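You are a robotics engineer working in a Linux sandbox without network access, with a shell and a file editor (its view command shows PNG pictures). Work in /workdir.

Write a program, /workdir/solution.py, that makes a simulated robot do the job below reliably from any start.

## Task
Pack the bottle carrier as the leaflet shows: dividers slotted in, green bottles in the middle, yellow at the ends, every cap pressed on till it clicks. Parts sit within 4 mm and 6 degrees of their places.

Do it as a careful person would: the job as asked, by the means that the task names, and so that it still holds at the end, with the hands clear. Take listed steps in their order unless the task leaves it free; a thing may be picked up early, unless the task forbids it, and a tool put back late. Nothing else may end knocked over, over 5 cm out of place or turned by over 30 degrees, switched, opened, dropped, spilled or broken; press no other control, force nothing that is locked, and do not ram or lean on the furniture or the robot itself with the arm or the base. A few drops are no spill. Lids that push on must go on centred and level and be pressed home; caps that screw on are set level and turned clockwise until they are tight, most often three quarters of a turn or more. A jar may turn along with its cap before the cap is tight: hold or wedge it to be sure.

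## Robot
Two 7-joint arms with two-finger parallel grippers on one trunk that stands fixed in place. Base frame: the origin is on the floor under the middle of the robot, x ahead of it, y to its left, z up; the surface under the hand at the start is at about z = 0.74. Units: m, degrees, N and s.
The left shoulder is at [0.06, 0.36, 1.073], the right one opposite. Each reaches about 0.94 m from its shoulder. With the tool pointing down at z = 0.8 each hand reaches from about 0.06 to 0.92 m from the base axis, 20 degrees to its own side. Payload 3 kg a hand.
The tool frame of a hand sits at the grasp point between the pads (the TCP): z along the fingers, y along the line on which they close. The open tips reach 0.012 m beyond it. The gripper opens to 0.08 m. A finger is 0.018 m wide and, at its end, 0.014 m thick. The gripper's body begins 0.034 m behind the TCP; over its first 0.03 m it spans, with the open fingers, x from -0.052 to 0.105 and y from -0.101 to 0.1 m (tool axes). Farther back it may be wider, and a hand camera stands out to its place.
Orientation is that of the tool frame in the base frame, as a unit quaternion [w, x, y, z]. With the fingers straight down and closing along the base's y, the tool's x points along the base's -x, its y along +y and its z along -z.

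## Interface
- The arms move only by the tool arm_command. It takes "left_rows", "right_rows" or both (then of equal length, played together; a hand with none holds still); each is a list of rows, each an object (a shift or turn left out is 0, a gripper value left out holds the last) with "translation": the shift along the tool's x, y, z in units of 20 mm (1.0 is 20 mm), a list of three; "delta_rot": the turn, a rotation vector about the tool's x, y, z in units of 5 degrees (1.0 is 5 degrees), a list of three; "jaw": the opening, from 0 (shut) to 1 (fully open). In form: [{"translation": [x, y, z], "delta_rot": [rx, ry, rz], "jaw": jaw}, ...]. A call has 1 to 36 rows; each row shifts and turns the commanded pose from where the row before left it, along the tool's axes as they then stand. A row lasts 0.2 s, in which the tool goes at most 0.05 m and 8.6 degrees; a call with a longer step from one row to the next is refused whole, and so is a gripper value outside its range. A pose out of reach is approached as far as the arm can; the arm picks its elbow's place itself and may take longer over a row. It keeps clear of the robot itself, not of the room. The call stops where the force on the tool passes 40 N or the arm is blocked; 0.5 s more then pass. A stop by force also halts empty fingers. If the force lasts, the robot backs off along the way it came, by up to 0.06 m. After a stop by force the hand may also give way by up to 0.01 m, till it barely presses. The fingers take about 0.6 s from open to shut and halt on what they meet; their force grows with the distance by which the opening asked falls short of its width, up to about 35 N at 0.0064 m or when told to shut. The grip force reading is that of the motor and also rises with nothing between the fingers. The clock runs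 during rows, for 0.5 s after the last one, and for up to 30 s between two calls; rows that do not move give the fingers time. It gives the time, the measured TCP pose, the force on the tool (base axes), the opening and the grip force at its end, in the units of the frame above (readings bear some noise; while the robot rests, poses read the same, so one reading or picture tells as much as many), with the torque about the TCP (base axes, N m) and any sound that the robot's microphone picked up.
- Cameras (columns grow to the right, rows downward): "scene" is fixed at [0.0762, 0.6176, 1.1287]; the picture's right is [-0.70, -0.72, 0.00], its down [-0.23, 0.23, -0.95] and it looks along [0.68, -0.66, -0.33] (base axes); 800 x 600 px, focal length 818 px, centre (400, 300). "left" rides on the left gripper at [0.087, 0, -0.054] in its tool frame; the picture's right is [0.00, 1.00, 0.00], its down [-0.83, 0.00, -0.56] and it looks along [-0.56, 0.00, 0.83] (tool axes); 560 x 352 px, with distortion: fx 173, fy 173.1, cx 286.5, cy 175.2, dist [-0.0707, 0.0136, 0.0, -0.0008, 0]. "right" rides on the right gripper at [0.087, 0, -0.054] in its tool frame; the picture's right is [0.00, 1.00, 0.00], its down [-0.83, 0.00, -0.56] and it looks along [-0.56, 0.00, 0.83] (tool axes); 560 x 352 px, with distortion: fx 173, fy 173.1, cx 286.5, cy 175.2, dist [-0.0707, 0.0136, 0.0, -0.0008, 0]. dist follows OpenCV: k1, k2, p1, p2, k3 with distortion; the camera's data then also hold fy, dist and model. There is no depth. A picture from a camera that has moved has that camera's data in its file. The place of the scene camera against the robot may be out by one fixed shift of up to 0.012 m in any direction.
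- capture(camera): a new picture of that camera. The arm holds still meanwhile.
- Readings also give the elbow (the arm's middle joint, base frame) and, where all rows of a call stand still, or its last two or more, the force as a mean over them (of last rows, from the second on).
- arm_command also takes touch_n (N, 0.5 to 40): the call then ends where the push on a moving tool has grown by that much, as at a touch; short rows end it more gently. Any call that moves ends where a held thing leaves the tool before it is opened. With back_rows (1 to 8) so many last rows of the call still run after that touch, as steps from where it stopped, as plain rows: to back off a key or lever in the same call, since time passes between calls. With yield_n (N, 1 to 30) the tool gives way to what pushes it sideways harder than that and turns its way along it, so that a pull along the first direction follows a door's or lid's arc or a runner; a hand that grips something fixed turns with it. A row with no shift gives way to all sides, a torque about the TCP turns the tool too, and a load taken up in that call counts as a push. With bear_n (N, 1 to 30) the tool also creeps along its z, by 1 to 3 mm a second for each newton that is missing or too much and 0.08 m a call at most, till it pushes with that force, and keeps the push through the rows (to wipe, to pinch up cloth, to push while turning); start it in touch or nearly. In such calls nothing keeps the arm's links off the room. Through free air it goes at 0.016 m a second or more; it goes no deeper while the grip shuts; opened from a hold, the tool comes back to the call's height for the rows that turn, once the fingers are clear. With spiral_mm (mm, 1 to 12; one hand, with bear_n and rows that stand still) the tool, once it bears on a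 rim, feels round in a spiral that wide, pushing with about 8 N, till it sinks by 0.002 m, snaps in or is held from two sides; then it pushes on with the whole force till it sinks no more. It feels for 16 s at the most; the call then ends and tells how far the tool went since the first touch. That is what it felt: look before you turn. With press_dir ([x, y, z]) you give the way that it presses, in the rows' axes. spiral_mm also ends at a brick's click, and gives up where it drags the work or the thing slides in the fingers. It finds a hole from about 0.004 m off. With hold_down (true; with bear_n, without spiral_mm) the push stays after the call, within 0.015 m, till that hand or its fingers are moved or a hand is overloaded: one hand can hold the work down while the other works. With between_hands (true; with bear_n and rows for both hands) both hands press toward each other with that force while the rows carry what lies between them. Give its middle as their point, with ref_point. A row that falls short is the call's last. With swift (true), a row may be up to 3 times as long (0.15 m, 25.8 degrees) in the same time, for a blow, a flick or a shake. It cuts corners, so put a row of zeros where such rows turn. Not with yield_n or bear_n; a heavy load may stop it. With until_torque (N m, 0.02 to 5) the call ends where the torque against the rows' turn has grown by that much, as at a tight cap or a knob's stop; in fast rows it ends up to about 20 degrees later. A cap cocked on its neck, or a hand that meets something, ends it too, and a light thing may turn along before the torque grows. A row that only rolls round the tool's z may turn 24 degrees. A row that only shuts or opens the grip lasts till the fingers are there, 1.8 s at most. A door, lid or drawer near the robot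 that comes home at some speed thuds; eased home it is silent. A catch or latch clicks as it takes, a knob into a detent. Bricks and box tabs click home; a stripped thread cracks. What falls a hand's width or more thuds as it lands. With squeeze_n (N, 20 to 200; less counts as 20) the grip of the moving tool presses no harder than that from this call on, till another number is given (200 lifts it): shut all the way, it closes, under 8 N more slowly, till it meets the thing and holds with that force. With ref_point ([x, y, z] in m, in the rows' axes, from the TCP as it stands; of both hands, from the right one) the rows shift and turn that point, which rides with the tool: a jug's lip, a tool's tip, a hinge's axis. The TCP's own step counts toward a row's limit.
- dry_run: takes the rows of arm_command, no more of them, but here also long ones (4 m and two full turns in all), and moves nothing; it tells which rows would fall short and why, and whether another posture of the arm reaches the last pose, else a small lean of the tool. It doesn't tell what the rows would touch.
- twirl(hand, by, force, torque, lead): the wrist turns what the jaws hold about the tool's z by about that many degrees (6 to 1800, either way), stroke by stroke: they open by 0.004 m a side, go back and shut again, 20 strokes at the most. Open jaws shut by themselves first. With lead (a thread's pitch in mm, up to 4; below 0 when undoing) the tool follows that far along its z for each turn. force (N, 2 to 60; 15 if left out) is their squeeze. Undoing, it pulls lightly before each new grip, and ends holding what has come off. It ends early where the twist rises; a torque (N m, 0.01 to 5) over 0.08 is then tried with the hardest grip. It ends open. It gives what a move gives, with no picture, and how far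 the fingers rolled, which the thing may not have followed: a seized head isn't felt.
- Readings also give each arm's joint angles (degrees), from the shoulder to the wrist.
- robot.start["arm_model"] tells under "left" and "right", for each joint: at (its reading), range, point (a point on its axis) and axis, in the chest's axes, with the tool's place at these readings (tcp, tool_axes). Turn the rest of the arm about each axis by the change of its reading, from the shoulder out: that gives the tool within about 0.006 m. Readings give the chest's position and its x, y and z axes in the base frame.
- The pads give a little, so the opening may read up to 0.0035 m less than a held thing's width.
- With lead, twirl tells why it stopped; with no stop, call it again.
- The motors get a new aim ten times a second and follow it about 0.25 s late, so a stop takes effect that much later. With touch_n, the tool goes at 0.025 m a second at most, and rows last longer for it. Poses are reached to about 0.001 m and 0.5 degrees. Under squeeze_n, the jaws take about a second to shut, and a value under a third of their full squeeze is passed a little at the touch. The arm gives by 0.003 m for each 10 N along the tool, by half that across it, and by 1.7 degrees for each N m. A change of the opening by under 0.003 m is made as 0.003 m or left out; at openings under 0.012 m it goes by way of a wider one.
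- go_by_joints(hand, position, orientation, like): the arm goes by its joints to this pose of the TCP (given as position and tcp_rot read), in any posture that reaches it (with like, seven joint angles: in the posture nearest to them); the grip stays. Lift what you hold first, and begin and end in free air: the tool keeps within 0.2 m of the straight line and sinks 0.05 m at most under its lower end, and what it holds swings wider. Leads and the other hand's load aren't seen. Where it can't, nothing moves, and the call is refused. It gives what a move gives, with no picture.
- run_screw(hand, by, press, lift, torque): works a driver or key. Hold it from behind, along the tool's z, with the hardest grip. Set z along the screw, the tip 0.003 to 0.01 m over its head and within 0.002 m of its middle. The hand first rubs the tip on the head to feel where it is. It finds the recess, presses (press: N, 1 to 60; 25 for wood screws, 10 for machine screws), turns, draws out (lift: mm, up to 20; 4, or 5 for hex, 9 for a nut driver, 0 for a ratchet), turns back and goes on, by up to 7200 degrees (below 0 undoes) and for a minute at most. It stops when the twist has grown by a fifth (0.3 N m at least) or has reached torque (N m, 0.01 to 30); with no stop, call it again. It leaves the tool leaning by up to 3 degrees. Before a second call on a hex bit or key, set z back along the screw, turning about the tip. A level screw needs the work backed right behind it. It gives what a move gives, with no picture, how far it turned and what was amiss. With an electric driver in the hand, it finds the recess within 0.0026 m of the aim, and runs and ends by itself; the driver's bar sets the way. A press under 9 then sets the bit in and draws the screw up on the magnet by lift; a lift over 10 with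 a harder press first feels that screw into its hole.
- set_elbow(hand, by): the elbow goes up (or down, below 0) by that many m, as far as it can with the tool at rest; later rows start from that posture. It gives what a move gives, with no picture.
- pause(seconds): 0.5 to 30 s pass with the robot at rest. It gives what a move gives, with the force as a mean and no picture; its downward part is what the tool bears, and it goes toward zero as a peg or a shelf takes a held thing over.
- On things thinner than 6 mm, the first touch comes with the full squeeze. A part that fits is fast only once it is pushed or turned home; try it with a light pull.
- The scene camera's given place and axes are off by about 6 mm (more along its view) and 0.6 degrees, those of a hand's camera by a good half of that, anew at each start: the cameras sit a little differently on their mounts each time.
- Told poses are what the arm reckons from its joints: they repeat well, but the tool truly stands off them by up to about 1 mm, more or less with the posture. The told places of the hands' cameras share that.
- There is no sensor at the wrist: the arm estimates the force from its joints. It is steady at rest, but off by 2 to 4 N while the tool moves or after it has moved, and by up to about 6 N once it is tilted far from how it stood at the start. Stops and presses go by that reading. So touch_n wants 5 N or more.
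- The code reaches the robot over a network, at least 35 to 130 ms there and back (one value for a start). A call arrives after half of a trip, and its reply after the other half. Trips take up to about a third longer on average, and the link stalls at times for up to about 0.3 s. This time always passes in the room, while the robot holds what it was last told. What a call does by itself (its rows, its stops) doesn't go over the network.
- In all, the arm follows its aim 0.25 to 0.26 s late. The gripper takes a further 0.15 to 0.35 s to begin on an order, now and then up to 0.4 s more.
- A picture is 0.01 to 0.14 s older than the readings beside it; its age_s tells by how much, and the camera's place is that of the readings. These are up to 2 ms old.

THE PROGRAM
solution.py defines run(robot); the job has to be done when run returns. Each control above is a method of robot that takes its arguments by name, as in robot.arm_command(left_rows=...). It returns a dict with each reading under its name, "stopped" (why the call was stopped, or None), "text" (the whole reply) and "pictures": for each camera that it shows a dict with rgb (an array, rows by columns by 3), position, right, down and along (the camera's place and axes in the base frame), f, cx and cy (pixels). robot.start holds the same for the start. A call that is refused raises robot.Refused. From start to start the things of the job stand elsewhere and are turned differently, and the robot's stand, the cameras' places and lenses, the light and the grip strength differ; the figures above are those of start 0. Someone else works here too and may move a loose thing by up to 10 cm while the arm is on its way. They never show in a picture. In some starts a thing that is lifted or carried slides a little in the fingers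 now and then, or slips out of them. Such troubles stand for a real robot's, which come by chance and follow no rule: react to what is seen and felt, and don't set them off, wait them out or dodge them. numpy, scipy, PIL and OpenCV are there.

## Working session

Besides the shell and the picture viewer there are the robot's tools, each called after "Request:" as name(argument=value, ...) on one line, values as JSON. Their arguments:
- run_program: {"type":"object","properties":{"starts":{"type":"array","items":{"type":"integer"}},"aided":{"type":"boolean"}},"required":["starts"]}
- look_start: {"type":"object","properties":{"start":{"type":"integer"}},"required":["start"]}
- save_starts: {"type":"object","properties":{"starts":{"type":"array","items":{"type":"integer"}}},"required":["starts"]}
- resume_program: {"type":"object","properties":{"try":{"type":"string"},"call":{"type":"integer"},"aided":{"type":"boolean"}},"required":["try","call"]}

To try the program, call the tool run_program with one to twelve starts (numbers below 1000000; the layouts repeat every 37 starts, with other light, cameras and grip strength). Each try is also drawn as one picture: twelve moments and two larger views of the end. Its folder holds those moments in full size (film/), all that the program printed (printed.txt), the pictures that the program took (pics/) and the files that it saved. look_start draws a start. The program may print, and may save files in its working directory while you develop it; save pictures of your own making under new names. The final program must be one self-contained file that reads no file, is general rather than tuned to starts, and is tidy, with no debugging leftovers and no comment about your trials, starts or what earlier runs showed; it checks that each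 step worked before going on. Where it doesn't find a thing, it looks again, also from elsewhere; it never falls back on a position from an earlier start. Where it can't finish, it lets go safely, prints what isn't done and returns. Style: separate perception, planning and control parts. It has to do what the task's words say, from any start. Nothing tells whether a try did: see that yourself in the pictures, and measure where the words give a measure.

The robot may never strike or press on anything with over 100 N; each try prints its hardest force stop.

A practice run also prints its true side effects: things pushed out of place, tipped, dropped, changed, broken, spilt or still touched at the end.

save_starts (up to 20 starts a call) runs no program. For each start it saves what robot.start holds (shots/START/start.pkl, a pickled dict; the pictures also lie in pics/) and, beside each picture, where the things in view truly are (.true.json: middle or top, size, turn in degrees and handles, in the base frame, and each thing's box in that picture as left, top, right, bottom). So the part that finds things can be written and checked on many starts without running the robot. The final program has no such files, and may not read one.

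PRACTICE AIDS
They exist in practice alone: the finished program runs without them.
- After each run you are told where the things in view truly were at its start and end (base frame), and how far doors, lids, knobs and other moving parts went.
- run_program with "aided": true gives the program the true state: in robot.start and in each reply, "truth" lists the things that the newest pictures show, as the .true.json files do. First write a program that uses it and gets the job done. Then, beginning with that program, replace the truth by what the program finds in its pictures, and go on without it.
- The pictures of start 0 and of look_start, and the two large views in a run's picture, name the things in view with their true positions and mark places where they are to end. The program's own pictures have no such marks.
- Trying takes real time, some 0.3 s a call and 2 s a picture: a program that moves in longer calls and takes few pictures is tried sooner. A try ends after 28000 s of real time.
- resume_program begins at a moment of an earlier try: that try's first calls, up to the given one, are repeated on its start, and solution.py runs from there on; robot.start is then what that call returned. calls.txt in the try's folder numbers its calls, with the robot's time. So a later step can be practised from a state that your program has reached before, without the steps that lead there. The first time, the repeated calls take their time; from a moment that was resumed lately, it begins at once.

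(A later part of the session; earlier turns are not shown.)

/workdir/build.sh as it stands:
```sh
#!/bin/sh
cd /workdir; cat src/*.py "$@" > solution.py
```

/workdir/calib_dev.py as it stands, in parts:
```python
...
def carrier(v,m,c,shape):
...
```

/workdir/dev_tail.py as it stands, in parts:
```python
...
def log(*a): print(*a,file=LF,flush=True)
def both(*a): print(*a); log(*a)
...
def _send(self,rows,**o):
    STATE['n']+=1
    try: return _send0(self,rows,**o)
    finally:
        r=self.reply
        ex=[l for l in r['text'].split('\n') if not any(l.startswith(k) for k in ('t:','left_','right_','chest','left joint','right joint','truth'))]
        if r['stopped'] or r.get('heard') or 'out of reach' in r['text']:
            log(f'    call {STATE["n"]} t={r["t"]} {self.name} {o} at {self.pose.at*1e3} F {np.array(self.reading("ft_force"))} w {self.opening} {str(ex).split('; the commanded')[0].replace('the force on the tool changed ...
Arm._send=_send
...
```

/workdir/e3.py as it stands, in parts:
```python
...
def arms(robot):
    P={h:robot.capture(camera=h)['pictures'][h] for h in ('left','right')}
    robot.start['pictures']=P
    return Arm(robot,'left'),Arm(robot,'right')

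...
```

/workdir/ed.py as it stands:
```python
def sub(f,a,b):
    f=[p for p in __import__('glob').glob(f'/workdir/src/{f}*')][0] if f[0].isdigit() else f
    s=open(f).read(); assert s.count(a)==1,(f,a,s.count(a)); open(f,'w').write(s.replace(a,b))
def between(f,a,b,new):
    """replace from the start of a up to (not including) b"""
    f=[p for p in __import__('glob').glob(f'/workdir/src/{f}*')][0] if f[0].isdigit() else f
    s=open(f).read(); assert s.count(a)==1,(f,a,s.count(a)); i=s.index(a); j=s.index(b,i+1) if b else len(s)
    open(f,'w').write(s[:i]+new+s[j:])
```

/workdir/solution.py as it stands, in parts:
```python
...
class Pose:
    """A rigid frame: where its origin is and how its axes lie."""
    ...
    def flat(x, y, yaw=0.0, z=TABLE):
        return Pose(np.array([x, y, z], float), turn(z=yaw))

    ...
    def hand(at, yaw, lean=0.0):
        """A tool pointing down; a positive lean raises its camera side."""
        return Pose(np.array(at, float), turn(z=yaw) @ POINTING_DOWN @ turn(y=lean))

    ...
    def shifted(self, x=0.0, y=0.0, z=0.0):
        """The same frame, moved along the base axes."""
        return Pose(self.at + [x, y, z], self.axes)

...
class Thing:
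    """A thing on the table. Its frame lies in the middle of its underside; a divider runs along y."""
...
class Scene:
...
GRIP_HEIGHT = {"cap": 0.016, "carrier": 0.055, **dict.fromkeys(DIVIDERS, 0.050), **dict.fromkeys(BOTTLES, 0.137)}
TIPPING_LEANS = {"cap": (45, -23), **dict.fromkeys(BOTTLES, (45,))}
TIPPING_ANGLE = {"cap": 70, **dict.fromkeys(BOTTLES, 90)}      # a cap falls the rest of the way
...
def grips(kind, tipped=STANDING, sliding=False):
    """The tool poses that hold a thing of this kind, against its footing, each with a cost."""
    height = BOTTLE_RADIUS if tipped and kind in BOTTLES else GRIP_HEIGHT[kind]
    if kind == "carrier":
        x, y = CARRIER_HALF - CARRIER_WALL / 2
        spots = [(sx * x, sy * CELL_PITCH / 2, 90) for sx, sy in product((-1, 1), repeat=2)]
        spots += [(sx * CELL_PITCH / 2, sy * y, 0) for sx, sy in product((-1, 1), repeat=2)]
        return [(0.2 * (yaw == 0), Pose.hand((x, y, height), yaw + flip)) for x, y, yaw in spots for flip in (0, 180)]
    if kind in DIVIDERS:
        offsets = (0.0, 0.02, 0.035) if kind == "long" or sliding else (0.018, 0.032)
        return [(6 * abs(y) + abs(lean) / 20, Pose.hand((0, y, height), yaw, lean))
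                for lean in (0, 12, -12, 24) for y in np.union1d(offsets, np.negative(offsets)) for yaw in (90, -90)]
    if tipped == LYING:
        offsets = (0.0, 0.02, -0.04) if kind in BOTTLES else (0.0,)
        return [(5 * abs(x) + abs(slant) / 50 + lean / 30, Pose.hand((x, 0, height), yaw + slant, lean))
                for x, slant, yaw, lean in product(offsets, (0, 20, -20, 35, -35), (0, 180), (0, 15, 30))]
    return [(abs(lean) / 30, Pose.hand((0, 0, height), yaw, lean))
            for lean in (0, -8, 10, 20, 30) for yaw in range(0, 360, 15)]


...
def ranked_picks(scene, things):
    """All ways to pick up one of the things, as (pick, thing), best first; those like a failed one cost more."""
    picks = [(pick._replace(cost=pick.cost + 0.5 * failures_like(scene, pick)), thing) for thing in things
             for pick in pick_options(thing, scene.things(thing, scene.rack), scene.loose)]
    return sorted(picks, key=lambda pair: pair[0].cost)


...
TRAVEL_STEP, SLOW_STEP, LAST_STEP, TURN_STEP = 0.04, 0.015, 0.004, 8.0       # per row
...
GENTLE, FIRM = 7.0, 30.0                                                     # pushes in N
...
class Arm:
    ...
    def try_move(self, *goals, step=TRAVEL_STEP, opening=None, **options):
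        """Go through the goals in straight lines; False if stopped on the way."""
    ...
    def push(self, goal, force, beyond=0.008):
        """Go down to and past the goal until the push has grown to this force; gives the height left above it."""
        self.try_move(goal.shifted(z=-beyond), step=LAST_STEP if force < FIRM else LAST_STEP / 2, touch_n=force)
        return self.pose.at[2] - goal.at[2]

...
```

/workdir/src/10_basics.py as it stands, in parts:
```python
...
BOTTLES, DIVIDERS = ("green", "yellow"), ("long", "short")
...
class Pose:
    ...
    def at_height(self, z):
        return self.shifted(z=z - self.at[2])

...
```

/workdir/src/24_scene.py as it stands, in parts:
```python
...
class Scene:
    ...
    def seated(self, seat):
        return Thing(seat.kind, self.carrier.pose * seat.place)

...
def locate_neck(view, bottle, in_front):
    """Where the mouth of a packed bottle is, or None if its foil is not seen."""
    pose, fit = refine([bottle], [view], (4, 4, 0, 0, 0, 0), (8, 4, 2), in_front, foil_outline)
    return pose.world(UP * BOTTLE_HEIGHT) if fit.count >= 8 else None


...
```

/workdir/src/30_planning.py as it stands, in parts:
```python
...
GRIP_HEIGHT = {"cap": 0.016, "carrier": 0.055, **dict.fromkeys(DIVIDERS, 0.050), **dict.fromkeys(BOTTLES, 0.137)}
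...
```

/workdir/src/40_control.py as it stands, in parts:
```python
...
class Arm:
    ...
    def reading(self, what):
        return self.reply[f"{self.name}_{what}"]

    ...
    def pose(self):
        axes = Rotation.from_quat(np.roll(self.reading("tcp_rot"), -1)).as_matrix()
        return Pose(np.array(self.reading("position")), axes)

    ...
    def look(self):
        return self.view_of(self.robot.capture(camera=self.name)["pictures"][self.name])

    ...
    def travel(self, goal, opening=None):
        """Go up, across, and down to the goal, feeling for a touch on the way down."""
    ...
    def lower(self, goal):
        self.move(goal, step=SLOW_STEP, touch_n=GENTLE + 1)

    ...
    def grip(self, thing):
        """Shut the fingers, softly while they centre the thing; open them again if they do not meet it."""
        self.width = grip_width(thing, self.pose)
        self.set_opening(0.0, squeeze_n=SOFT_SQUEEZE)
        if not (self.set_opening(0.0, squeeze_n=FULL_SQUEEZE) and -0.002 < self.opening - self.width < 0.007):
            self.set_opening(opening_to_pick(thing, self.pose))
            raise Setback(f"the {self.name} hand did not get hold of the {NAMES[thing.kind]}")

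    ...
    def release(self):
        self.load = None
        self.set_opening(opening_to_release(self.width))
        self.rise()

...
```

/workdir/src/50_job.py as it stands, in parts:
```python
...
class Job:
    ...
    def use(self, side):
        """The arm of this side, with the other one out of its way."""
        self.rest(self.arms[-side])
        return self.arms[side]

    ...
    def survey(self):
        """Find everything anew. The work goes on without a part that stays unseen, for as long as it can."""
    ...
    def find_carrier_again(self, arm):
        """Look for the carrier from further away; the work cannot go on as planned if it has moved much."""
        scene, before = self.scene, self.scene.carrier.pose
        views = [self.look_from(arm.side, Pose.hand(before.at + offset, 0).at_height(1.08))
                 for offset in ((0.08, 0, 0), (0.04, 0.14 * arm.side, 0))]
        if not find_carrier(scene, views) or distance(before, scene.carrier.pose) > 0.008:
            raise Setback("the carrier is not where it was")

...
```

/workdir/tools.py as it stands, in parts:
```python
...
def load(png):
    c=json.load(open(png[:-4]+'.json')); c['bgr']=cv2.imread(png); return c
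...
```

```bash
cd /workdir && for f in runs/*/log.txt; do m=$(grep -o "hardest at [0-9]* N" $f | tail -1); [ -n "$m" ] && echo "$f $m $(grep -m1 'passed its limit' $f | cut -c1-100)"; done; cat e9.py; cat e10.py; grep -n "put_cap_on" -A32 runs/037_start91/log.txt | sed -n 1,34p | cut -c1-220
```

```text
runs/022_start9/log.txt hardest at 69 N     call 478 t=895.2 left {} at [484.7 133.3 756.3] F [-0.5  0.7  1.2] w 0.0283 ['stops so far: 1, t
runs/023_start9/log.txt hardest at 58 N     call 2 t=895.6 left {} at [484.8 132.9 756.5] F [-1.9  1.5  0.3] w 0.0283 ['stops so far: 1, the
runs/024_start9/log.txt hardest at 62 N     call 2 t=895.7 left {} at [485.4 132.4 756.4] F [-2.7  2.7 -0.4] w 0.0281 ['stops so far: 1, the
runs/037_start111/log.txt hardest at 40 N     call 154 t=328.5 right {'squeeze_n': 20} at [760.6  -9.  795.4] F [0.3 0.7 0.5] w 0.004 ['stops 
runs/037_start89/log.txt hardest at 40 N     call 81 t=159.5 right {'touch_n': 7.0} at [ 602.1 -133.4  794.6] F [-0.3  1.   0.1] w 0.0023 ['s
def run(robot):
    job=Job(robot); S=job.scene
    rng=np.random.default_rng(int(robot.start['left_position'][0]*1e4))
    def tilts(): return [(x['name'][-3:],np.array(x['centre'][:2])*1e3,x['tilt']) for x in STATE['truth'] if x['tilt']>5]
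    try:
        job.calibrate(); job.survey()
        for kind in ('cap','cap',rng.choice(BOTTLES)):
          try:
            picks=[p for p in ranked_picks(S,[t for t in S.loose if t.kind==kind and not t.tipped and (kind!='cap' or t.pose.at[1]>0)]) if not p[0].blockers]
            pick,thing=picks[rng.integers(min(len(picks),30))]
            arm=job.take(pick,thing)
            for k in range(100):
                at=np.array([*thing.pose.xy+rng.normal(0,0.03,2),0.83 if kind=='cap' else 0.885])
                tool=Pose.hand(at,rng.uniform(-180,180),48)
                if strain(arm.side,tool,tool.at_height(1.0))<0.5 and hindrance(np.concatenate([tool.world(hand_points(0.04)),wrist_points(arm.side,tool),tool.world([[0,0,z] for z in (0.05,0.1,0.14) if kind!='cap'] or [[0,0,0]])]),S.things(),())[1]<0.3: break
            try: arm.travel(tool)
            finally: arm.release()
          except Setback as e: both('sabotage:',e); job.survey()
        job.surveyed=False
        for n in range(30):
            try:
                holder=next((a for a in job.arms.values() if a.load),None)
                if holder: job.put_down(holder)
                elif not job.surveyed:
                    job.survey(); both('truth',tilts(),'seen',[desc(t) for t in S.loose if t.tipped],len(S.loose))
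                else:
                    fallen=[t for t in S.loose if t.tipped]
                    if not fallen: break
                    job.stand_up(fallen[0])
            except Setback as e: job.surveyed=False
    except Exception: both(traceback.format_exc())
    finally:
        both('calls',STATE['n'],'looks',len(LOG)); pickle.dump(LOG,open('log.pkl','wb'))
def run(robot):
    robot.start['pictures']={h:robot.capture(camera=h)['pictures'][h] for h in ('left','right')}
    A=Arm(robot,'left')
    def txt(): return [l for l in A.reply['text'].split('\n') if not any(l.startswith(k) for k in ('t:','left_','right_','chest','left joint','right joint','truth'))]
    def st(s): print(s,A.reply['t'],A.pose.at*1e3,round(A.pose.yaw),A.reading('joint angles'),A.opening,txt())
    st('start')
    A.try_move(rest_pose(1)); st('rest')
    A.reply=robot.go_by_joints(hand='left',position=A.reading('position'),orientation=A.reading('tcp_rot'),like=[12.6,-4.6,5.5,124.3,0.5,60.2,17.7]); st('joints'); A.aim=A.pose
    A.try_move(Pose.hand((0.688,0.0,1.08),0)); st('moved')
    A.try_move(Pose.hand((0.6,0.078,1.04),-45)); st('back')
    print([(x['centre'],x['tilt']) for x in robot.capture(camera='left')['truth'] if x['centre'][2]>0.9])
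258:put_cap_on [call 319] right seat:cap[-26. -78.] yaw 45 lean 0
259-  look 71 call 321 right [597.  -78.1 925.3] yaw 45 j 41
260-    measure_held cap sup 0.91 n 43 weak 0.80 v [0.8 0.2 0.2 0.1] change(tool) [-0.8  0.2 -0.2] turn [-0.   0.1 -0. ] 
261-    locate_neck sup 0.59 n 10 weak 0.59 v [1.1 0. ] true-est [-1.   0.3 -0.5] dyaw 52.0
262-    call 323 t=685.9 right {'touch_n': 7.0} at [597.6 -78.8 897.9] F [-0.7  0.9  1. ] w 0.0289 ["stopped in row 4 (right hand): touch 
263-    push 7.0 left 16.1 side [0.4 0.4]
264-  look 72 call 326 right [596.4 -79.2 924.5] yaw 45 j 40
265-    measure_held cap sup 0.91 n 43 weak 0.80 v [-0.1  0.  -0.   0.2] change(tool) [-0.  0.  0.] turn [ 0.   0.1 -0. ] 
266-    locate_neck sup 0.65 n 11 weak 0.65 v [-0.1 -0.7] true-est [ 0.2  1.  -0.5] dyaw 52.0
267-    call 331 t=694.4 right {'touch_n': 7.0} at [595.6 -80.1 898. ] F [-0.4  0.3 -1.9] w 0.0289 ["stopped in row 4 (right hand): touch 
268-    push 7.0 left 16.1 side [0.4 0.7]
269-  look 73 call 334 right [595.6 -79.  924.5] yaw 45 j 40
270-    measure_held cap sup 0.89 n 42 weak 0.40 v [-0.  -0.   0.1 -0.2] change(tool) [ 0.  -0.  -0.1] turn [ 0. -0. -0.] 
271-    locate_neck sup 0.65 n 11 weak 0.65 v [ 0.4 -0.2] true-est [-0.3  0.5 -0.5] dyaw 52.0
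272-    call 338 t=701.8 right {'touch_n': 7.0} at [597.8 -78.5 898.3] F [-0.7  0.8  1.4] w 0.0289 ["stopped in row 4 (right hand): touch 
273-    push 7.0 left 16.5 side [0.4 0. ]
274-  look 74 call 341 right [595.9 -79.6 924.2] yaw 45 j 39
275-    measure_held cap sup 0.94 n 44 weak 0.80 v [ 0.1 -0.  -0.  -0.1] change(tool) [-0. -0.  0.] turn [ 0. -0. -0.] 
276-    locate_neck sup 0.71 n 12 weak 0.71 v [ 0.1 -0.5] true-est [-0.   0.8 -0.5] dyaw 52.0
277-    call 343 t=707.8 right {'touch_n': 7.0} at [595.4 -79.6 883.6] F [ 0.2 -0.3  1.2] w 0.0289 ["stopped in row 8 (right hand): touch 
278-    push 7.0 left 1.8 side [ 0.3 -0.2]
279-press_home [call 345] right seat:cap[-26. -78.] [ 0.6 -0.1  0.9]
280-    call 349 t=716.8 right {'touch_n': 30.0} at [597.9 -78.  901. ] F [-0.7  0.4  2.9] w 0.0 ['heard: snap', "stopped in row 11 (right hand): touch snap
281-    push 30.0 left 2.0 side [0.9 0.8]
282-take [call 350] opt(0.0,1,yaw -60,lean 0) cap[532.2 235.5]
283-  look 75 call 353 left [532.1 235.1 924.6] yaw -60 j 40
284-    locate cap True sup 1.00 n 18 weak 1.00 v [0.7 0.3] true-est [ 0.1 -0.8  0. ] dyaw -6.0
285-  look 76 call 355 left [533.1 236.8 803.5] yaw -60 j 36
286-    locate cap True sup 1.00 n 18 weak 1.00 v [0.  0.2] true-est [ 0. -1.  0.] dyaw -6.0
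287-    grip cap w 0.0291 at [532.3 236.6 755.9] F 23.9
288-deliver [call 359] left seat:cap[26. 78.]
289:put_cap_on [call 359] left seat:cap[26. 78.] yaw -45 lean 0
290-  look 77 call 361 left [647.9  77.7 924.6] yaw -45 j 45 held[14] true-believed [-0.5  0.3 -0.3] tilt 0 (0.2)
291-    measure_held cap sup 0.83 n 39 weak 0.64 v [ 1.3  0.1 -0.5 -0.2] change(tool) [-1.1  0.1  0.4] turn [ 0. -0. -0.] true-est [-0.3  0.6  0.7] dyaw 54.7
```

```bash
cd /workdir && python3 - <<'EOF'
from ed import *
sub('30','''TIPPING_LEANS =''','''GRIP_LEANS = {0: 0.0, -8: 0.27, 10: 0.33, 20: 0.67, 30: 1.0, -20: 1.0}      # each with its cost
TIPPING_LEANS =''')
sub('30','''    return [(abs(lean) / 30, Pose.hand((0, 0, height), yaw, lean))
            for lean in (0, -8, 10, 20, 30) for yaw in range(0, 360, 15)]''','''    return [(cost, Pose.hand((0, 0, height), yaw, lean))
            for lean, cost in GRIP_LEANS.items() for yaw in range(0, 360, 15)]''')
sub('40','''        self.try_move(goal.shifted(z=-beyond), step=LAST_STEP if force < FIRM else LAST_STEP / 2, touch_n=force)
''','''        near = goal.shifted(z=0.006)
        if self.aim.at[2] < near.at[2] + 0.015 or self.try_move(near, step=LAST_STEP, touch_n=force):
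            self.try_move(goal.shifted(z=-beyond), step=LAST_STEP / 2, touch_n=force)
''')
EOF
cat > t42.py <<'EOF'
"""which spots round a packed carrier can a cap be taken from"""
from solution import *
for cx,cy in ((0.64,0.0),(0.67,0.08),(0.62,-0.1)):
    S=Scene(); S.carrier.pose=Pose.flat(cx,cy); S.rack.pose=Pose.flat(0.82,cy); S.homes={'carrier':S.carrier.pose,'rack':S.rack.pose}
    for s in S.seats: s.filled=s.kind!='cap' or s.place.at[1]>0.05
    print(cx,cy)
    for name,f in (('near',lambda g:(-0.0546-g,0.0)),('near+',lambda g:(-0.0546-g,0.05)),('near++',lambda g:(-0.0546-g,0.09)),('left',lambda g:(0.0,0.1066+g)),('left+',lambda g:(0.03,0.1066+g)),('right',lambda g:(-0.02,-0.1066-g)),('far',lambda g:(0.0546+g,0.08))):
        out=[]
        for g in (0.025,0.03,0.035,0.04,0.045,0.05,0.055,0.06):
            x,y=f(g); c=Thing('cap',Pose.flat(cx+x,cy+y)); S.loose=[c]
            p=next(iter(ranked_picks(S,[c])),None)
            out.append('   -    ' if p is None else '%.1f/%3.0f '%(p[0].cost,np.degrees(np.arcsin(p[0].tool.axes[2,0]))))
        print('  %-7s'%name,*out)
EOF
./build.sh; python3 t42.py
```

```text
0.64 0.0
  near       -        -        -     1.5/-20  1.3/-20  1.2/-20  0.6/ -8  0.4/  0 
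  near+      -        -        -     1.4/-20  1.3/-20  1.1/-20  0.6/ -8  0.3/  0 
  near++     -        -        -     1.4/-20  1.3/-20  1.1/-20  0.6/ -8  0.3/  0 
  left       -        -        -     1.4/-20  1.3/-20  1.1/-20  0.6/ -8  0.3/  0 
  left+      -        -        -     1.4/-20  1.3/-20  1.1/-20  0.6/ -8  0.3/  0 
  right      -        -        -     1.4/-20  1.3/-20  1.1/-20  0.6/ -8  0.3/  0 
  far        -        -        -        -        -        -     0.8/ -8  0.4/  0 
0.67 0.08
  near       -        -        -     1.4/-20  1.3/-20  1.1/-20  0.6/ -8  0.3/  0 
  near+      -        -        -     1.4/-20  1.3/-20  1.1/-20  0.6/ -8  0.3/  0 
  near++     -        -        -     1.4/-20  1.3/-20  1.1/-20  0.6/ -8  0.3/  0 
  left       -        -        -     1.4/-20  1.3/-20  1.1/-20  0.6/ -8  0.3/  0 
  left+      -        -        -     1.4/-20  1.3/-20  1.1/-20  0.6/ -8  0.3/  0 
  right      -        -        -     1.4/-20  1.3/-20  1.1/-20  0.6/ -8  0.3/  0 
  far        -        -        -        -        -        -     0.9/ -8  0.4/  0 
0.62 -0.1
  near       -        -        -     1.4/-20  1.3/-20  1.1/-20  0.6/ -8  0.3/  0 
  near+      -        -        -     1.4/-20  1.3/-20  1.1/-20  0.6/ -8  0.3/  0 
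  near++     -        -        -     1.5/-20  1.3/-20  1.2/-20  0.6/ -8  0.4/  0 
  left       -        -        -     1.4/-20  1.3/-20  1.1/-20  0.6/ -8  0.3/  0 
  left+      -        -        -     1.4/-20  1.3/-20  1.1/-20  0.6/ -8  0.3/  0 
  right      -        -        -     1.4/-20  1.3/-20  1.1/-20  0.6/ -8  0.3/  0 
  far        -        -        -        -        -        -     0.9/ -8  0.4/  0 
```

```bash
cd /workdir && grep -H "^!!" runs/*/log.txt | sed 's/runs\///; s/\/log.txt:!! call//' | grep -i "slip\|hold" | cut -c1-140; ls runs | wc -l
```

```text
014_start0 58 look 19 in take: the right hand did not get hold of the yellow bottle
014_start0 82 look 28 in take: the right hand did not get hold of the yellow bottle
014_start0 106 look 37 in take: the right hand did not get hold of the yellow bottle
014_start0 130 look 46 in take: the right hand did not get hold of the yellow bottle
014_start0 154 look 55 in take: the right hand did not get hold of the yellow bottle
014_start2 134 look 38 in take: the right hand did not get hold of the green bottle
014_start2 158 look 47 in take: the right hand did not get hold of the green bottle
014_start2 182 look 56 in take: the right hand did not get hold of the green bottle
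014_start2 206 look 65 in take: the right hand did not get hold of the green bottle
014_start2 230 look 74 in take: the right hand did not get hold of the green bottle
014_start3 202 look 68 in take: the right hand did not get hold of the green bottle
014_start3 226 look 77 in take: the right hand did not get hold of the green bottle
014_start5 72 look 22 in take: the left hand did not get hold of the yellow bottle
014_start5 96 look 31 in take: the left hand did not get hold of the yellow bottle
014_start5 120 look 40 in take: the left hand did not get hold of the yellow bottle
014_start5 144 look 49 in take: the left hand did not get hold of the yellow bottle
014_start5 168 look 58 in take: the left hand did not get hold of the yellow bottle
016_start5 228 look 62 in take: the green bottle slipped out of the right hand
020_start10 185 look 45 in take: the green bottle slipped out of the right hand
020_start11 175 look 42 in take: the green bottle slipped out of the right hand
020_start12 215 look 50 in take: the yellow bottle slipped out of the right hand
020_start12 350 look 81 in take: the cap slipped out of the left hand
020_start15 159 look 40 in take: the green bottle slipped out of the left hand
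020_start2 54 look 19 in take: the long divider slipped out of the right hand
022_start2 196 look 53 in take: the green bottle slipped out of the left hand
022_start2 256 look 68 in take: the yellow bottle slipped out of the right hand
022_start9 191 look 50 in insert: the green bottle slipped out of the right hand
022_start9 227 look 61 in take: the green bottle slipped out of the left hand
027_start12 296 look 67 in take: the cap slipped out of the left hand
027_start17 410 look 82 in put_cap_on: the cap slipped out of the left hand
027_start18 199 look 51 in insert: the green bottle slipped out of the right hand
027_start19 360 look 76 in put_down: the yellow bottle slipped out of the left hand
027_start46 223 look 54 in take: the yellow bottle slipped out of the right hand
030_start18 67 look 25 in take: the cap slipped out of the left hand
031_start12 77 look 26 in take: the yellow bottle slipped out of the left hand
031_start18 130 look 45 in put_down: the green bottle slipped out of the left hand
033_start12 185 look 48 in take: the green bottle slipped out of the left hand
033_start12 237 look 61 in take: the green bottle slipped out of the left hand
033_start18 232 look 57 in take: the green bottle slipped out of the right hand
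033_start19 279 look 62 in take: the yellow bottle slipped out of the left hand
033_start19 303 look 71 in take: the yellow bottle slipped out of the left hand
033_start76 253 look 60 in take: the yellow bottle slipped out of the left hand
033_start76 277 look 69 in take: the yellow bottle slipped out of the left hand
033_start76 462 look 108 in take: the cap slipped out of the left hand
035_start79 187 look 49 in take: the short divider slipped out of the left hand
036_start84 323 look 71 in take: the cap slipped out of the right hand
037_start93 61 look 24 in take: the green bottle slipped out of the right hand
037_start93 287 look 69 in take: the yellow bottle slipped out of the left hand
107
```

```bash
cd /workdir && for p in "022_start9 191" "027_start17 410" "027_start18 199" "027_start19 360" "031_start18 130"; do set -- $p; echo "=== $1"; grep -n "^!! call $2 " -B6 -A5 runs/$1/log.txt | cut -c1-230; tail -3 runs/$1/printed.txt | cut -c1-200; done
```

```text
=== 022_start9
149-      moved [10] refill bottle [616. -26. 975.]->[615. -26. 813.] tilt 0 yaw -127.0
150-    locate green True sup 0.89 n 31 weak 0.60 v [ 0.9 -0.7] true-est [ 0.2  0.1 -0.5] dyaw 46.0
151-    grip green w 0.0205 at [ 825.8 -166.3  876.9] F 43.3
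152-deliver [call 190] right seat:green[ 26. -26.]
153-insert [call 190] right seat:green[ 26. -26.] yaw 45 lean 8
154-    call 191 t=376.4 right {} at [ 744.2  -93.5 1042.5] F [-0.8  0.5 -0.7] w 0.0 ['heard: thud', 'stopped in row 4 (right hand): the held thing left the tool thud
155:!! call 191 look 50 in insert: the green bottle slipped out of the right hand
156-survey [call 191]
157-  look 51 call 194 left [ 680.2   30.5 1019.2] yaw -0
158-      moved [9] refill bottle [ 826. -166.  809.]->[ 783. -129.  809.] tilt 0 yaw 145.0
159-  look 52 call 196 left [ 740.6  200.8 1029.5] yaw -0
160-  look 53 call 198 left [ 700.2  400.  1029.2] yaw -0
Looking again: a cap is not on its bottle.
The carrier is packed.
calls 627 looks 157
=== 027_start17
318-    locate cap True sup 1.00 n 18 weak 1.00 v [-0.3  0.2] true-est [ 0.4 -1.5  0. ] dyaw -77.0
319-    grip cap w 0.029 at [602.1 203.5 755.9] F 31.0
320-    call 409 t=830.1 left {} at [601.6 203.1 817.4] F [-1.6  2.1 -0.5] w 0.011 ['stopped in row 5 (left hand): the held thing left the tool 
321-!! call 409 look 82 in take: the left arm was stopped: stopped in row 5 (left hand): the held thing left the tool; the commanded pose is now the measured one
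322-deliver [call 409] left seat:cap[26. 26.]
323-put_cap_on [call 409] left seat:cap[26. 26.] yaw -45 lean 0
324:!! call 410 look 82 in put_cap_on: the cap slipped out of the left hand
325-survey [call 410]
326-  look 83 call 412 left [ 680.3   30.3 1019.9] yaw 0 j 41
327-      moved [12] bottle cap [602. 202. 751.]->[612. 213. 751.] tilt 0 yaw -172.0
328-  look 84 call 414 left [ 739.9  200.  1030.1] yaw 0 j 28
329-  look 85 call 416 left [ 699.5  400.  1031.1] yaw -0 j 17
Looking again: the cap slipped out of the left hand.
The carrier is packed.
calls 519 looks 105
=== 027_start18
151-      moved [4] refill bottle [646.  59. 974.]->[646.  59. 813.] tilt 0 yaw -85.0
152-    locate green True sup 0.74 n 26 weak 0.80 v [0.5 0.1] true-est [ 0.3 -0.2 -0.5] dyaw -74.0
153-    grip green w 0.02 at [ 726.8 -207.1  876.7] F 32.5
154-deliver [call 198] right seat:green[ 26. -26.]
155-insert [call 198] right seat:green[ 26. -26.] yaw 75 lean 0
156-    call 199 t=418.0 right {} at [ 713.2 -105.8 1041.8] F [-1.3 -0.3 -0.5] w 0.0 ['heard: thud', 'stopped in row 3 (right hand): the held thing left the tool thud
157:!! call 199 look 51 in insert: the green bottle slipped out of the right hand
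158-survey [call 199]
159-  look 52 call 202 left [ 679.6   29.5 1020.3] yaw 0 j -0
160-      moved [10] refill bottle [ 727. -207.  809.]->[ 784. -201.  763.] tilt 90 yaw -109.0
161-  look 53 call 204 left [ 739.4  200.1 1030.5] yaw -0 j -14
162-  look 54 call 206 left [ 699.   400.4 1030.3] yaw 0 j -35
Looking again: not found: green bottle.
Not done: 3 x green bottle, 4 x yellow bottle, 8 x cap.
calls 344 looks 116
=== 027_start19
296-    locate yellow True sup 0.80 n 28 weak 0.88 v [-0.1 -0.1] true-est [-0.4 -0.  -0.5] dyaw 33.0
297-    grip yellow w 0.0204 at [543.5 259.6 876.7] F 36.3
298-put_down [call 357] left ['carrier[642.4  18.3]']
299-    call 359 t=723.9 left {'touch_n': 8.0} at [543.6 259.3 987.9] F [ 1.4 -3.6  2.1] w 0.0106 ['heard: thud', 'stopped in row 4 (left hand): the held thing left the tool thud
300-!! call 359 look 76 in put_down: the left arm was stopped: stopped in row 4 (left hand): the held thing left the tool; the commanded pose is now the measured one
301-put_down [call 359] left
302:!! call 360 look 76 in put_down: the yellow bottle slipped out of the left hand
303-survey [call 360]
304-  look 77 call 362 left [ 680.1   30.4 1019.9] yaw 0 j 48
305-  look 78 call 364 left [ 740.3  200.1 1030.3] yaw 0 j 37
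306-  look 79 call 366 left [ 699.6  399.8 1030.4] yaw -0 j 29
307-  look 80 call 368 left [ 420.2  330.1 1050.2] yaw -0 j 32
Looking again: the yellow bottle slipped out of the left hand.
Not done: 4 x green bottle, 4 x yellow bottle, 8 x cap.
calls 378 looks 85
=== 031_start18
89-  look 45 call 125 left [654.3 262.2 925.4] yaw 40 j 38
90-    locate green True sup 0.93 n 37 weak 1.00 v [ 1.2 -0.9  0.7] true-est [1.3 1.  1. ] dyaw 0.7
91-    grip green w 0.0437 at [655.2 262.8 762.5] F 31.3
92-put_down [call 129] left ['green[655.7 263. ]<90 yaw -141>', 'green[655.7 263. ]<90 yaw -141>']
93-    plan_parking opt(0.0,1,yaw 60,lean 0)
94-    call 130 t=239.1 left {} at [533.5 204.2 927.3] F [-0.6  1.1  0.3] w 0.0 ['heard: thud', 'stopped in row 4 (left hand): the held thing left the tool thud
95:!! call 130 look 45 in put_down: the green bottle slipped out of the left hand
96-survey [call 130]
97-  look 46 call 132 left [ 680.2   29.7 1019.8] yaw -0 j 42
98-      moved [4] refill bottle [657. 264. 763.]->[590. 216. 763.] tilt 90 yaw -44.0
99-  look 47 call 134 left [ 739.7  200.7 1029.9] yaw 0 j 31
100-  look 48 call 136 left [ 699.6  400.1 1030.3] yaw 0 j 21
  return Pose(self.at + self.axes @ other.at, self.axes @ other.axes)
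truth [('tle', array([590., 216.]), 90), ('cap', array([486., 337.]), 180)] seen ['green[587.3 214.3]<90 yaw -134>', 'cap[485.2 336.8]<180 yaw -0>'] 16
calls 381 looks 158
```

```bash
cd /workdir && grep -n "^put_cap_on\|^insert\|^take" runs/037_start90/log.txt | sed -n 22,28p | cut -c1-120; sed -n 268,285p runs/037_start90/calls.txt | cut -c1-140
```

```text
201:insert [call 248] right seat:yellow[ 26. -78.] yaw 89 lean 0
207:take [call 255] opt(0.7,-1,yaw 165,lean 10) yellow[ 845.5 -186.1]
213:insert [call 261] right seat:yellow[-26. -78.] yaw 45 lean 10
222:take [call 273] opt(0.0,1,yaw -60,lean 0) cap[454.8 254.6]
230:put_cap_on [call 282] left seat:cap[26. 78.] yaw -45 lean 0
239:take [call 293] opt(0.0,-1,yaw 45,lean 0) cap[ 503.4 -152.7]
247:put_cap_on [call 302] right seat:cap[-26. -78.] yaw 45 lean 0
268 550.9 s arm_command
269 555.5 s arm_command
270 556.5 s arm_command
271 560.8 s arm_command
272 562.3 s arm_command
273 563.7 s arm_command
274 567.8 s arm_command
275 570.2 s arm_command
276 570.3 s capture
277 575.8 s arm_command
278 575.9 s capture
279 578.4 s arm_command
280 580.5 s arm_command
281 581.8 s arm_command
282 585.0 s arm_command
283 587.0 s arm_command
284 587.1 s capture
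285 588.7 s arm_command
```

```bash
cd /workdir && cat > e11.py <<'EOF'
def resumed_job(robot,logfile):
    robot.start['pictures']={h:robot.capture(camera=h)['pictures'][h] for h in ('left','right')}
    job=Job(robot); S=job.scene
    L=pickle.load(open(logfile,'rb'))
    for arm in job.arms.values():
        e=[x for x in L if x[0]==arm.name][-1]; arm.camera.mount=Pose(*e[4]); arm.camera.cast=e[5]
        arm.posture=[12.6*1,-4.6,5.5,124.3,0.5,60.2,17.7]
    job.calibrated=job.rack_pulled=job.rack_returned=job.carrier_returned=True
    for s in S.seats: s.filled=s.kind!='cap'
    job.survey()
    return job
def show():
    both('   ',' '.join('%s/%d'%(np.array(x['centre'])*1e3,x['tilt']) for x in STATE['truth'][:12:1] ).replace('. ',' ').replace('.]',']'), 'yaw',STATE['truth'][0]['yaw'])
def run(robot):
    try:
        job=resumed_job(robot,'/workdir/runs/037_start90/log.pkl'); S=job.scene
        show()
        for shift,cell in (((0.03,0,0),(-0.026,0.026)),((-0.03,0,0),(0.026,0.026)),((0,-0.03,0),(-0.026,0.078)),((0,0.03,0),(-0.026,-0.078)),((0.03,0,0),(0.026,0.078))):
            seat=min((s for s in S.seats if s.kind in BOTTLES),key=lambda s:np.linalg.norm(s.place.xy-cell))
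            b=S.seated(seat); arm=job.use(1)
            yaw=0 if shift[0]==0 else -90
            tool=b.pose*Pose.hand((0,0,GRIP_HEIGHT['green']),yaw)
            arm.travel(tool.at_height(0.925),0.036); m=locate_neck(arm.look(),b,[])
            tool=Pose.hand((*m[:2],tool.at[2]),yaw); arm.lower(tool); arm.grip(b)
            ok=arm.try_move(arm.aim.shifted(*shift),step=0.004,touch_n=20)
            both(shift,cell,ok,arm.reading('ft_force')); arm.look(); show()
            arm.release(); arm.look(); show()
            S.carrier.pose=S.carrier.pose.shifted(*shift); 
            try: job.find_carrier_again(arm)
            except Setback: pass
            both('carrier',S.carrier.pose.xy*1e3,S.carrier.pose.yaw)
    except Exception: both(traceback.format_exc())
EOF
./build.sh dev_tail.py e11.py
```

```text
(no output)
```

Request:
resume_program(try="037_start90", call=273, aided=true)

```text
start 90: the program ran to its end; ended at 690 s after 91 calls; force stops 0; side effects: none; picture: runs/038_start90/film.png
truly, at the start (base frame, m): long divider middle [0.853, 0.1, 0.773], turned -90.0 degrees; short divider middle [0.751, 0.1, 0.773], turned -90.0 degrees; short divider middle [0.785, 0.1, 0.773], turned -90.0 degrees; short divider middle [0.819, 0.1, 0.773], turned -90.0 degrees; refill bottle middle [0.761, 0.218, 0.809], turned -89.0 degrees; refill bottle middle [0.683, 0.269, 0.809], turned -67.0 degrees; refill bottle middle [0.758, 0.311, 0.809], turned 9.0 degrees; refill bottle middle [0.694, 0.4, 0.809], turned 47.0 degrees; refill bottle middle [0.68, -0.066, 0.809], turned 94.0 degrees; refill bottle middle [0.792, -0.031, 0.809], turned 142.0 degrees; refill bottle middle [0.635, -0.138, 0.809], turned -142.0 degrees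; refill bottle middle [0.846, -0.186, 0.809], turned -157.0 degrees; bottle cap middle [0.558, 0.265, 0.751], turned -146.0 degrees; bottle cap middle [0.635, 0.33, 0.751], turned 94.0 degrees; bottle cap middle [0.457, 0.255, 0.751], turned 15.0 degrees; bottle cap middle [0.628, 0.456, 0.751], turned -110.0 degrees
truly, at the end (base frame, m): long divider middle [0.66, 0.087, 0.772], turned -97.0 degrees; short divider middle [0.653, 0.035, 0.772], turned 173.0 degrees; short divider middle [0.666, 0.139, 0.772], turned 172.0 degrees; short divider middle [0.66, 0.087, 0.772], turned -7.0 degrees; refill bottle middle [0.638, 0.115, 0.813], turned -105.0 degrees; refill bottle middle [0.644, 0.167, 0.813], turned -62.0 degrees; refill bottle middle [0.695, 0.16, 0.813], turned -6.0 degrees; refill bottle middle [0.688, 0.109, 0.813], turned 36.0 degrees; refill bottle middle [0.676, 0.006, 0.813], turned 101.0 degrees; refill bottle middle [0.682, 0.058, 0.813], turned 150.0 degrees; refill bottle middle [0.63, 0.064, 0.813], turned -134.0 degrees; refill bottle middle [0.624, 0.013, 0.813], turned 76.0 degrees; bottle cap middle [0.558, 0.265, 0.751], turned -146.0 degrees; bottle cap middle [0.635, 0.33, 0.751], turned 94.0 degrees; bottle cap middle [0.457, 0.255, 0.751], turned 15.0 degrees; bottle cap middle [0.628, 0.456, 0.751], turned -110.0 degrees
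0.026) True [-3.3, 1.8, 1.9]
    [661  82 772]/1 [655  31 772]/0 [666 135 772]/0 [661  82 772]/0 [641 110 814]/1 [643 163 813]/0 [694 157 813]/0 [689 108 813]/0 [678   2 813]/0 [683  52 813]/0 [631  59 813]/0 [625   7 813]/0 yaw -96.0
    [661  82 772]/0 [655  31 772]/0 [666 135 772]/0 [661  82 772]/0 [639 110 813]/0 [643 163 813]/0 [694 157 813]/0 [689 108 813]/0 [678   2 813]/0 [683  52 813]/0 [631  59 813]/0 [625   7 813]/0 yaw -96.0
carrier [659.2  81.9] -6.410163374900523
(-0.03, 0, 0) (0.026, 0.026) True [6.9, 0.6, 0.8]
    [640  82 772]/2 [640  31 772]/0 [641 135 772]/0 [640  83 772]/0 [615 108 813]/0 [615 161 813]/0 [666 161 813]/0 [664 108 814]/2 [666   4 813]/0 [666  55 813]/0 [614  56 813]/0 [612   4 813]/0 yaw -90.0
    [641  82 772]/0 [640  31 772]/0 [641 135 772]/0 [640  83 772]/0 [615 108 813]/0 [615 161 813]/0 [666 161 813]/0 [666 108 813]/0 [666   4 813]/0 [666  55 813]/0 [614  56 813]/0 [612   4 813]/0 yaw -90.0
carrier [639.1  81.8] -0.3381296925930834
(0, -0.03, 0) (-0.026, 0.078) True [1.2, 3.3, 2.6]
    [643  62 772]/0 [644  10 772]/0 [641 114 772]/2 [643  62 772]/0 [617  86 813]/0 [615 136 814]/2 [665 141 813]/0 [667  88 813]/0 [671 -15 813]/0 [669  36 813]/0 [617  35 813]/0 [618 -18 813]/0 yaw -88.0
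    [643  62 772]/0 [644  10 772]/0 [641 115 772]/0 [643  62 772]/0 [617  86 813]/0 [614 139 813]/0 [665 141 813]/0 [667  88 813]/0 [671 -15 813]/0 [669  36 813]/0 [617  35 813]/0 [618 -18 813]/0 yaw -88.0
carrier [641.1  61.4] 1.8340272356550236
(0, 0.03, 0) (-0.026, -0.078) True [2.3, -5.2, 1.6]
    [644  83 772]/0 [644  31 772]/2 [644 135 772]/0 [644  83 772]/0 [619 107 813]/0 [618 160 813]/0 [669 161 813]/0 [669 108 813]/0 [670   5 813]/0 [669  56 813]/0 [617  56 813]/0 [617   8 814]/2 yaw -90.0
    [644  83 772]/0 [644  30 772]/0 [644 135 772]/0 [644  83 772]/0 [619 107 813]/0 [618 160 813]/0 [669 161 813]/0 [669 108 813]/0 [670   5 813]/0 [669  56 813]/0 [617  56 813]/0 [618   5 813]/0 yaw -90.0
carrier [642.5  81.6] 0.12415783350696419
(0.03, 0, 0) (0.026, 0.078) True [-4.1, -0.5, 0.4]
    [660  87 772]/0 [653  35 772]/0 [666 139 772]/0 [660  87 772]/0 [638 115 813]/0 [644 167 813]/0 [696 160 814]/1 [688 109 813]/0 [676   6 813]/0 [682  58 813]/0 [630  64 813]/0 [624  13 813]/0 yaw -97.0
    [660  87 772]/0 [653  35 772]/0 [666 139 772]/0 [660  87 772]/0 [638 115 813]/0 [644 167 813]/0 [695 160 813]/0 [688 109 813]/0 [676   6 813]/0 [682  58 813]/0 [630  64 813]/0 [624  13 813]/0 yaw -97.0
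carrier [658.1  86.6] -7.066335405399689
```

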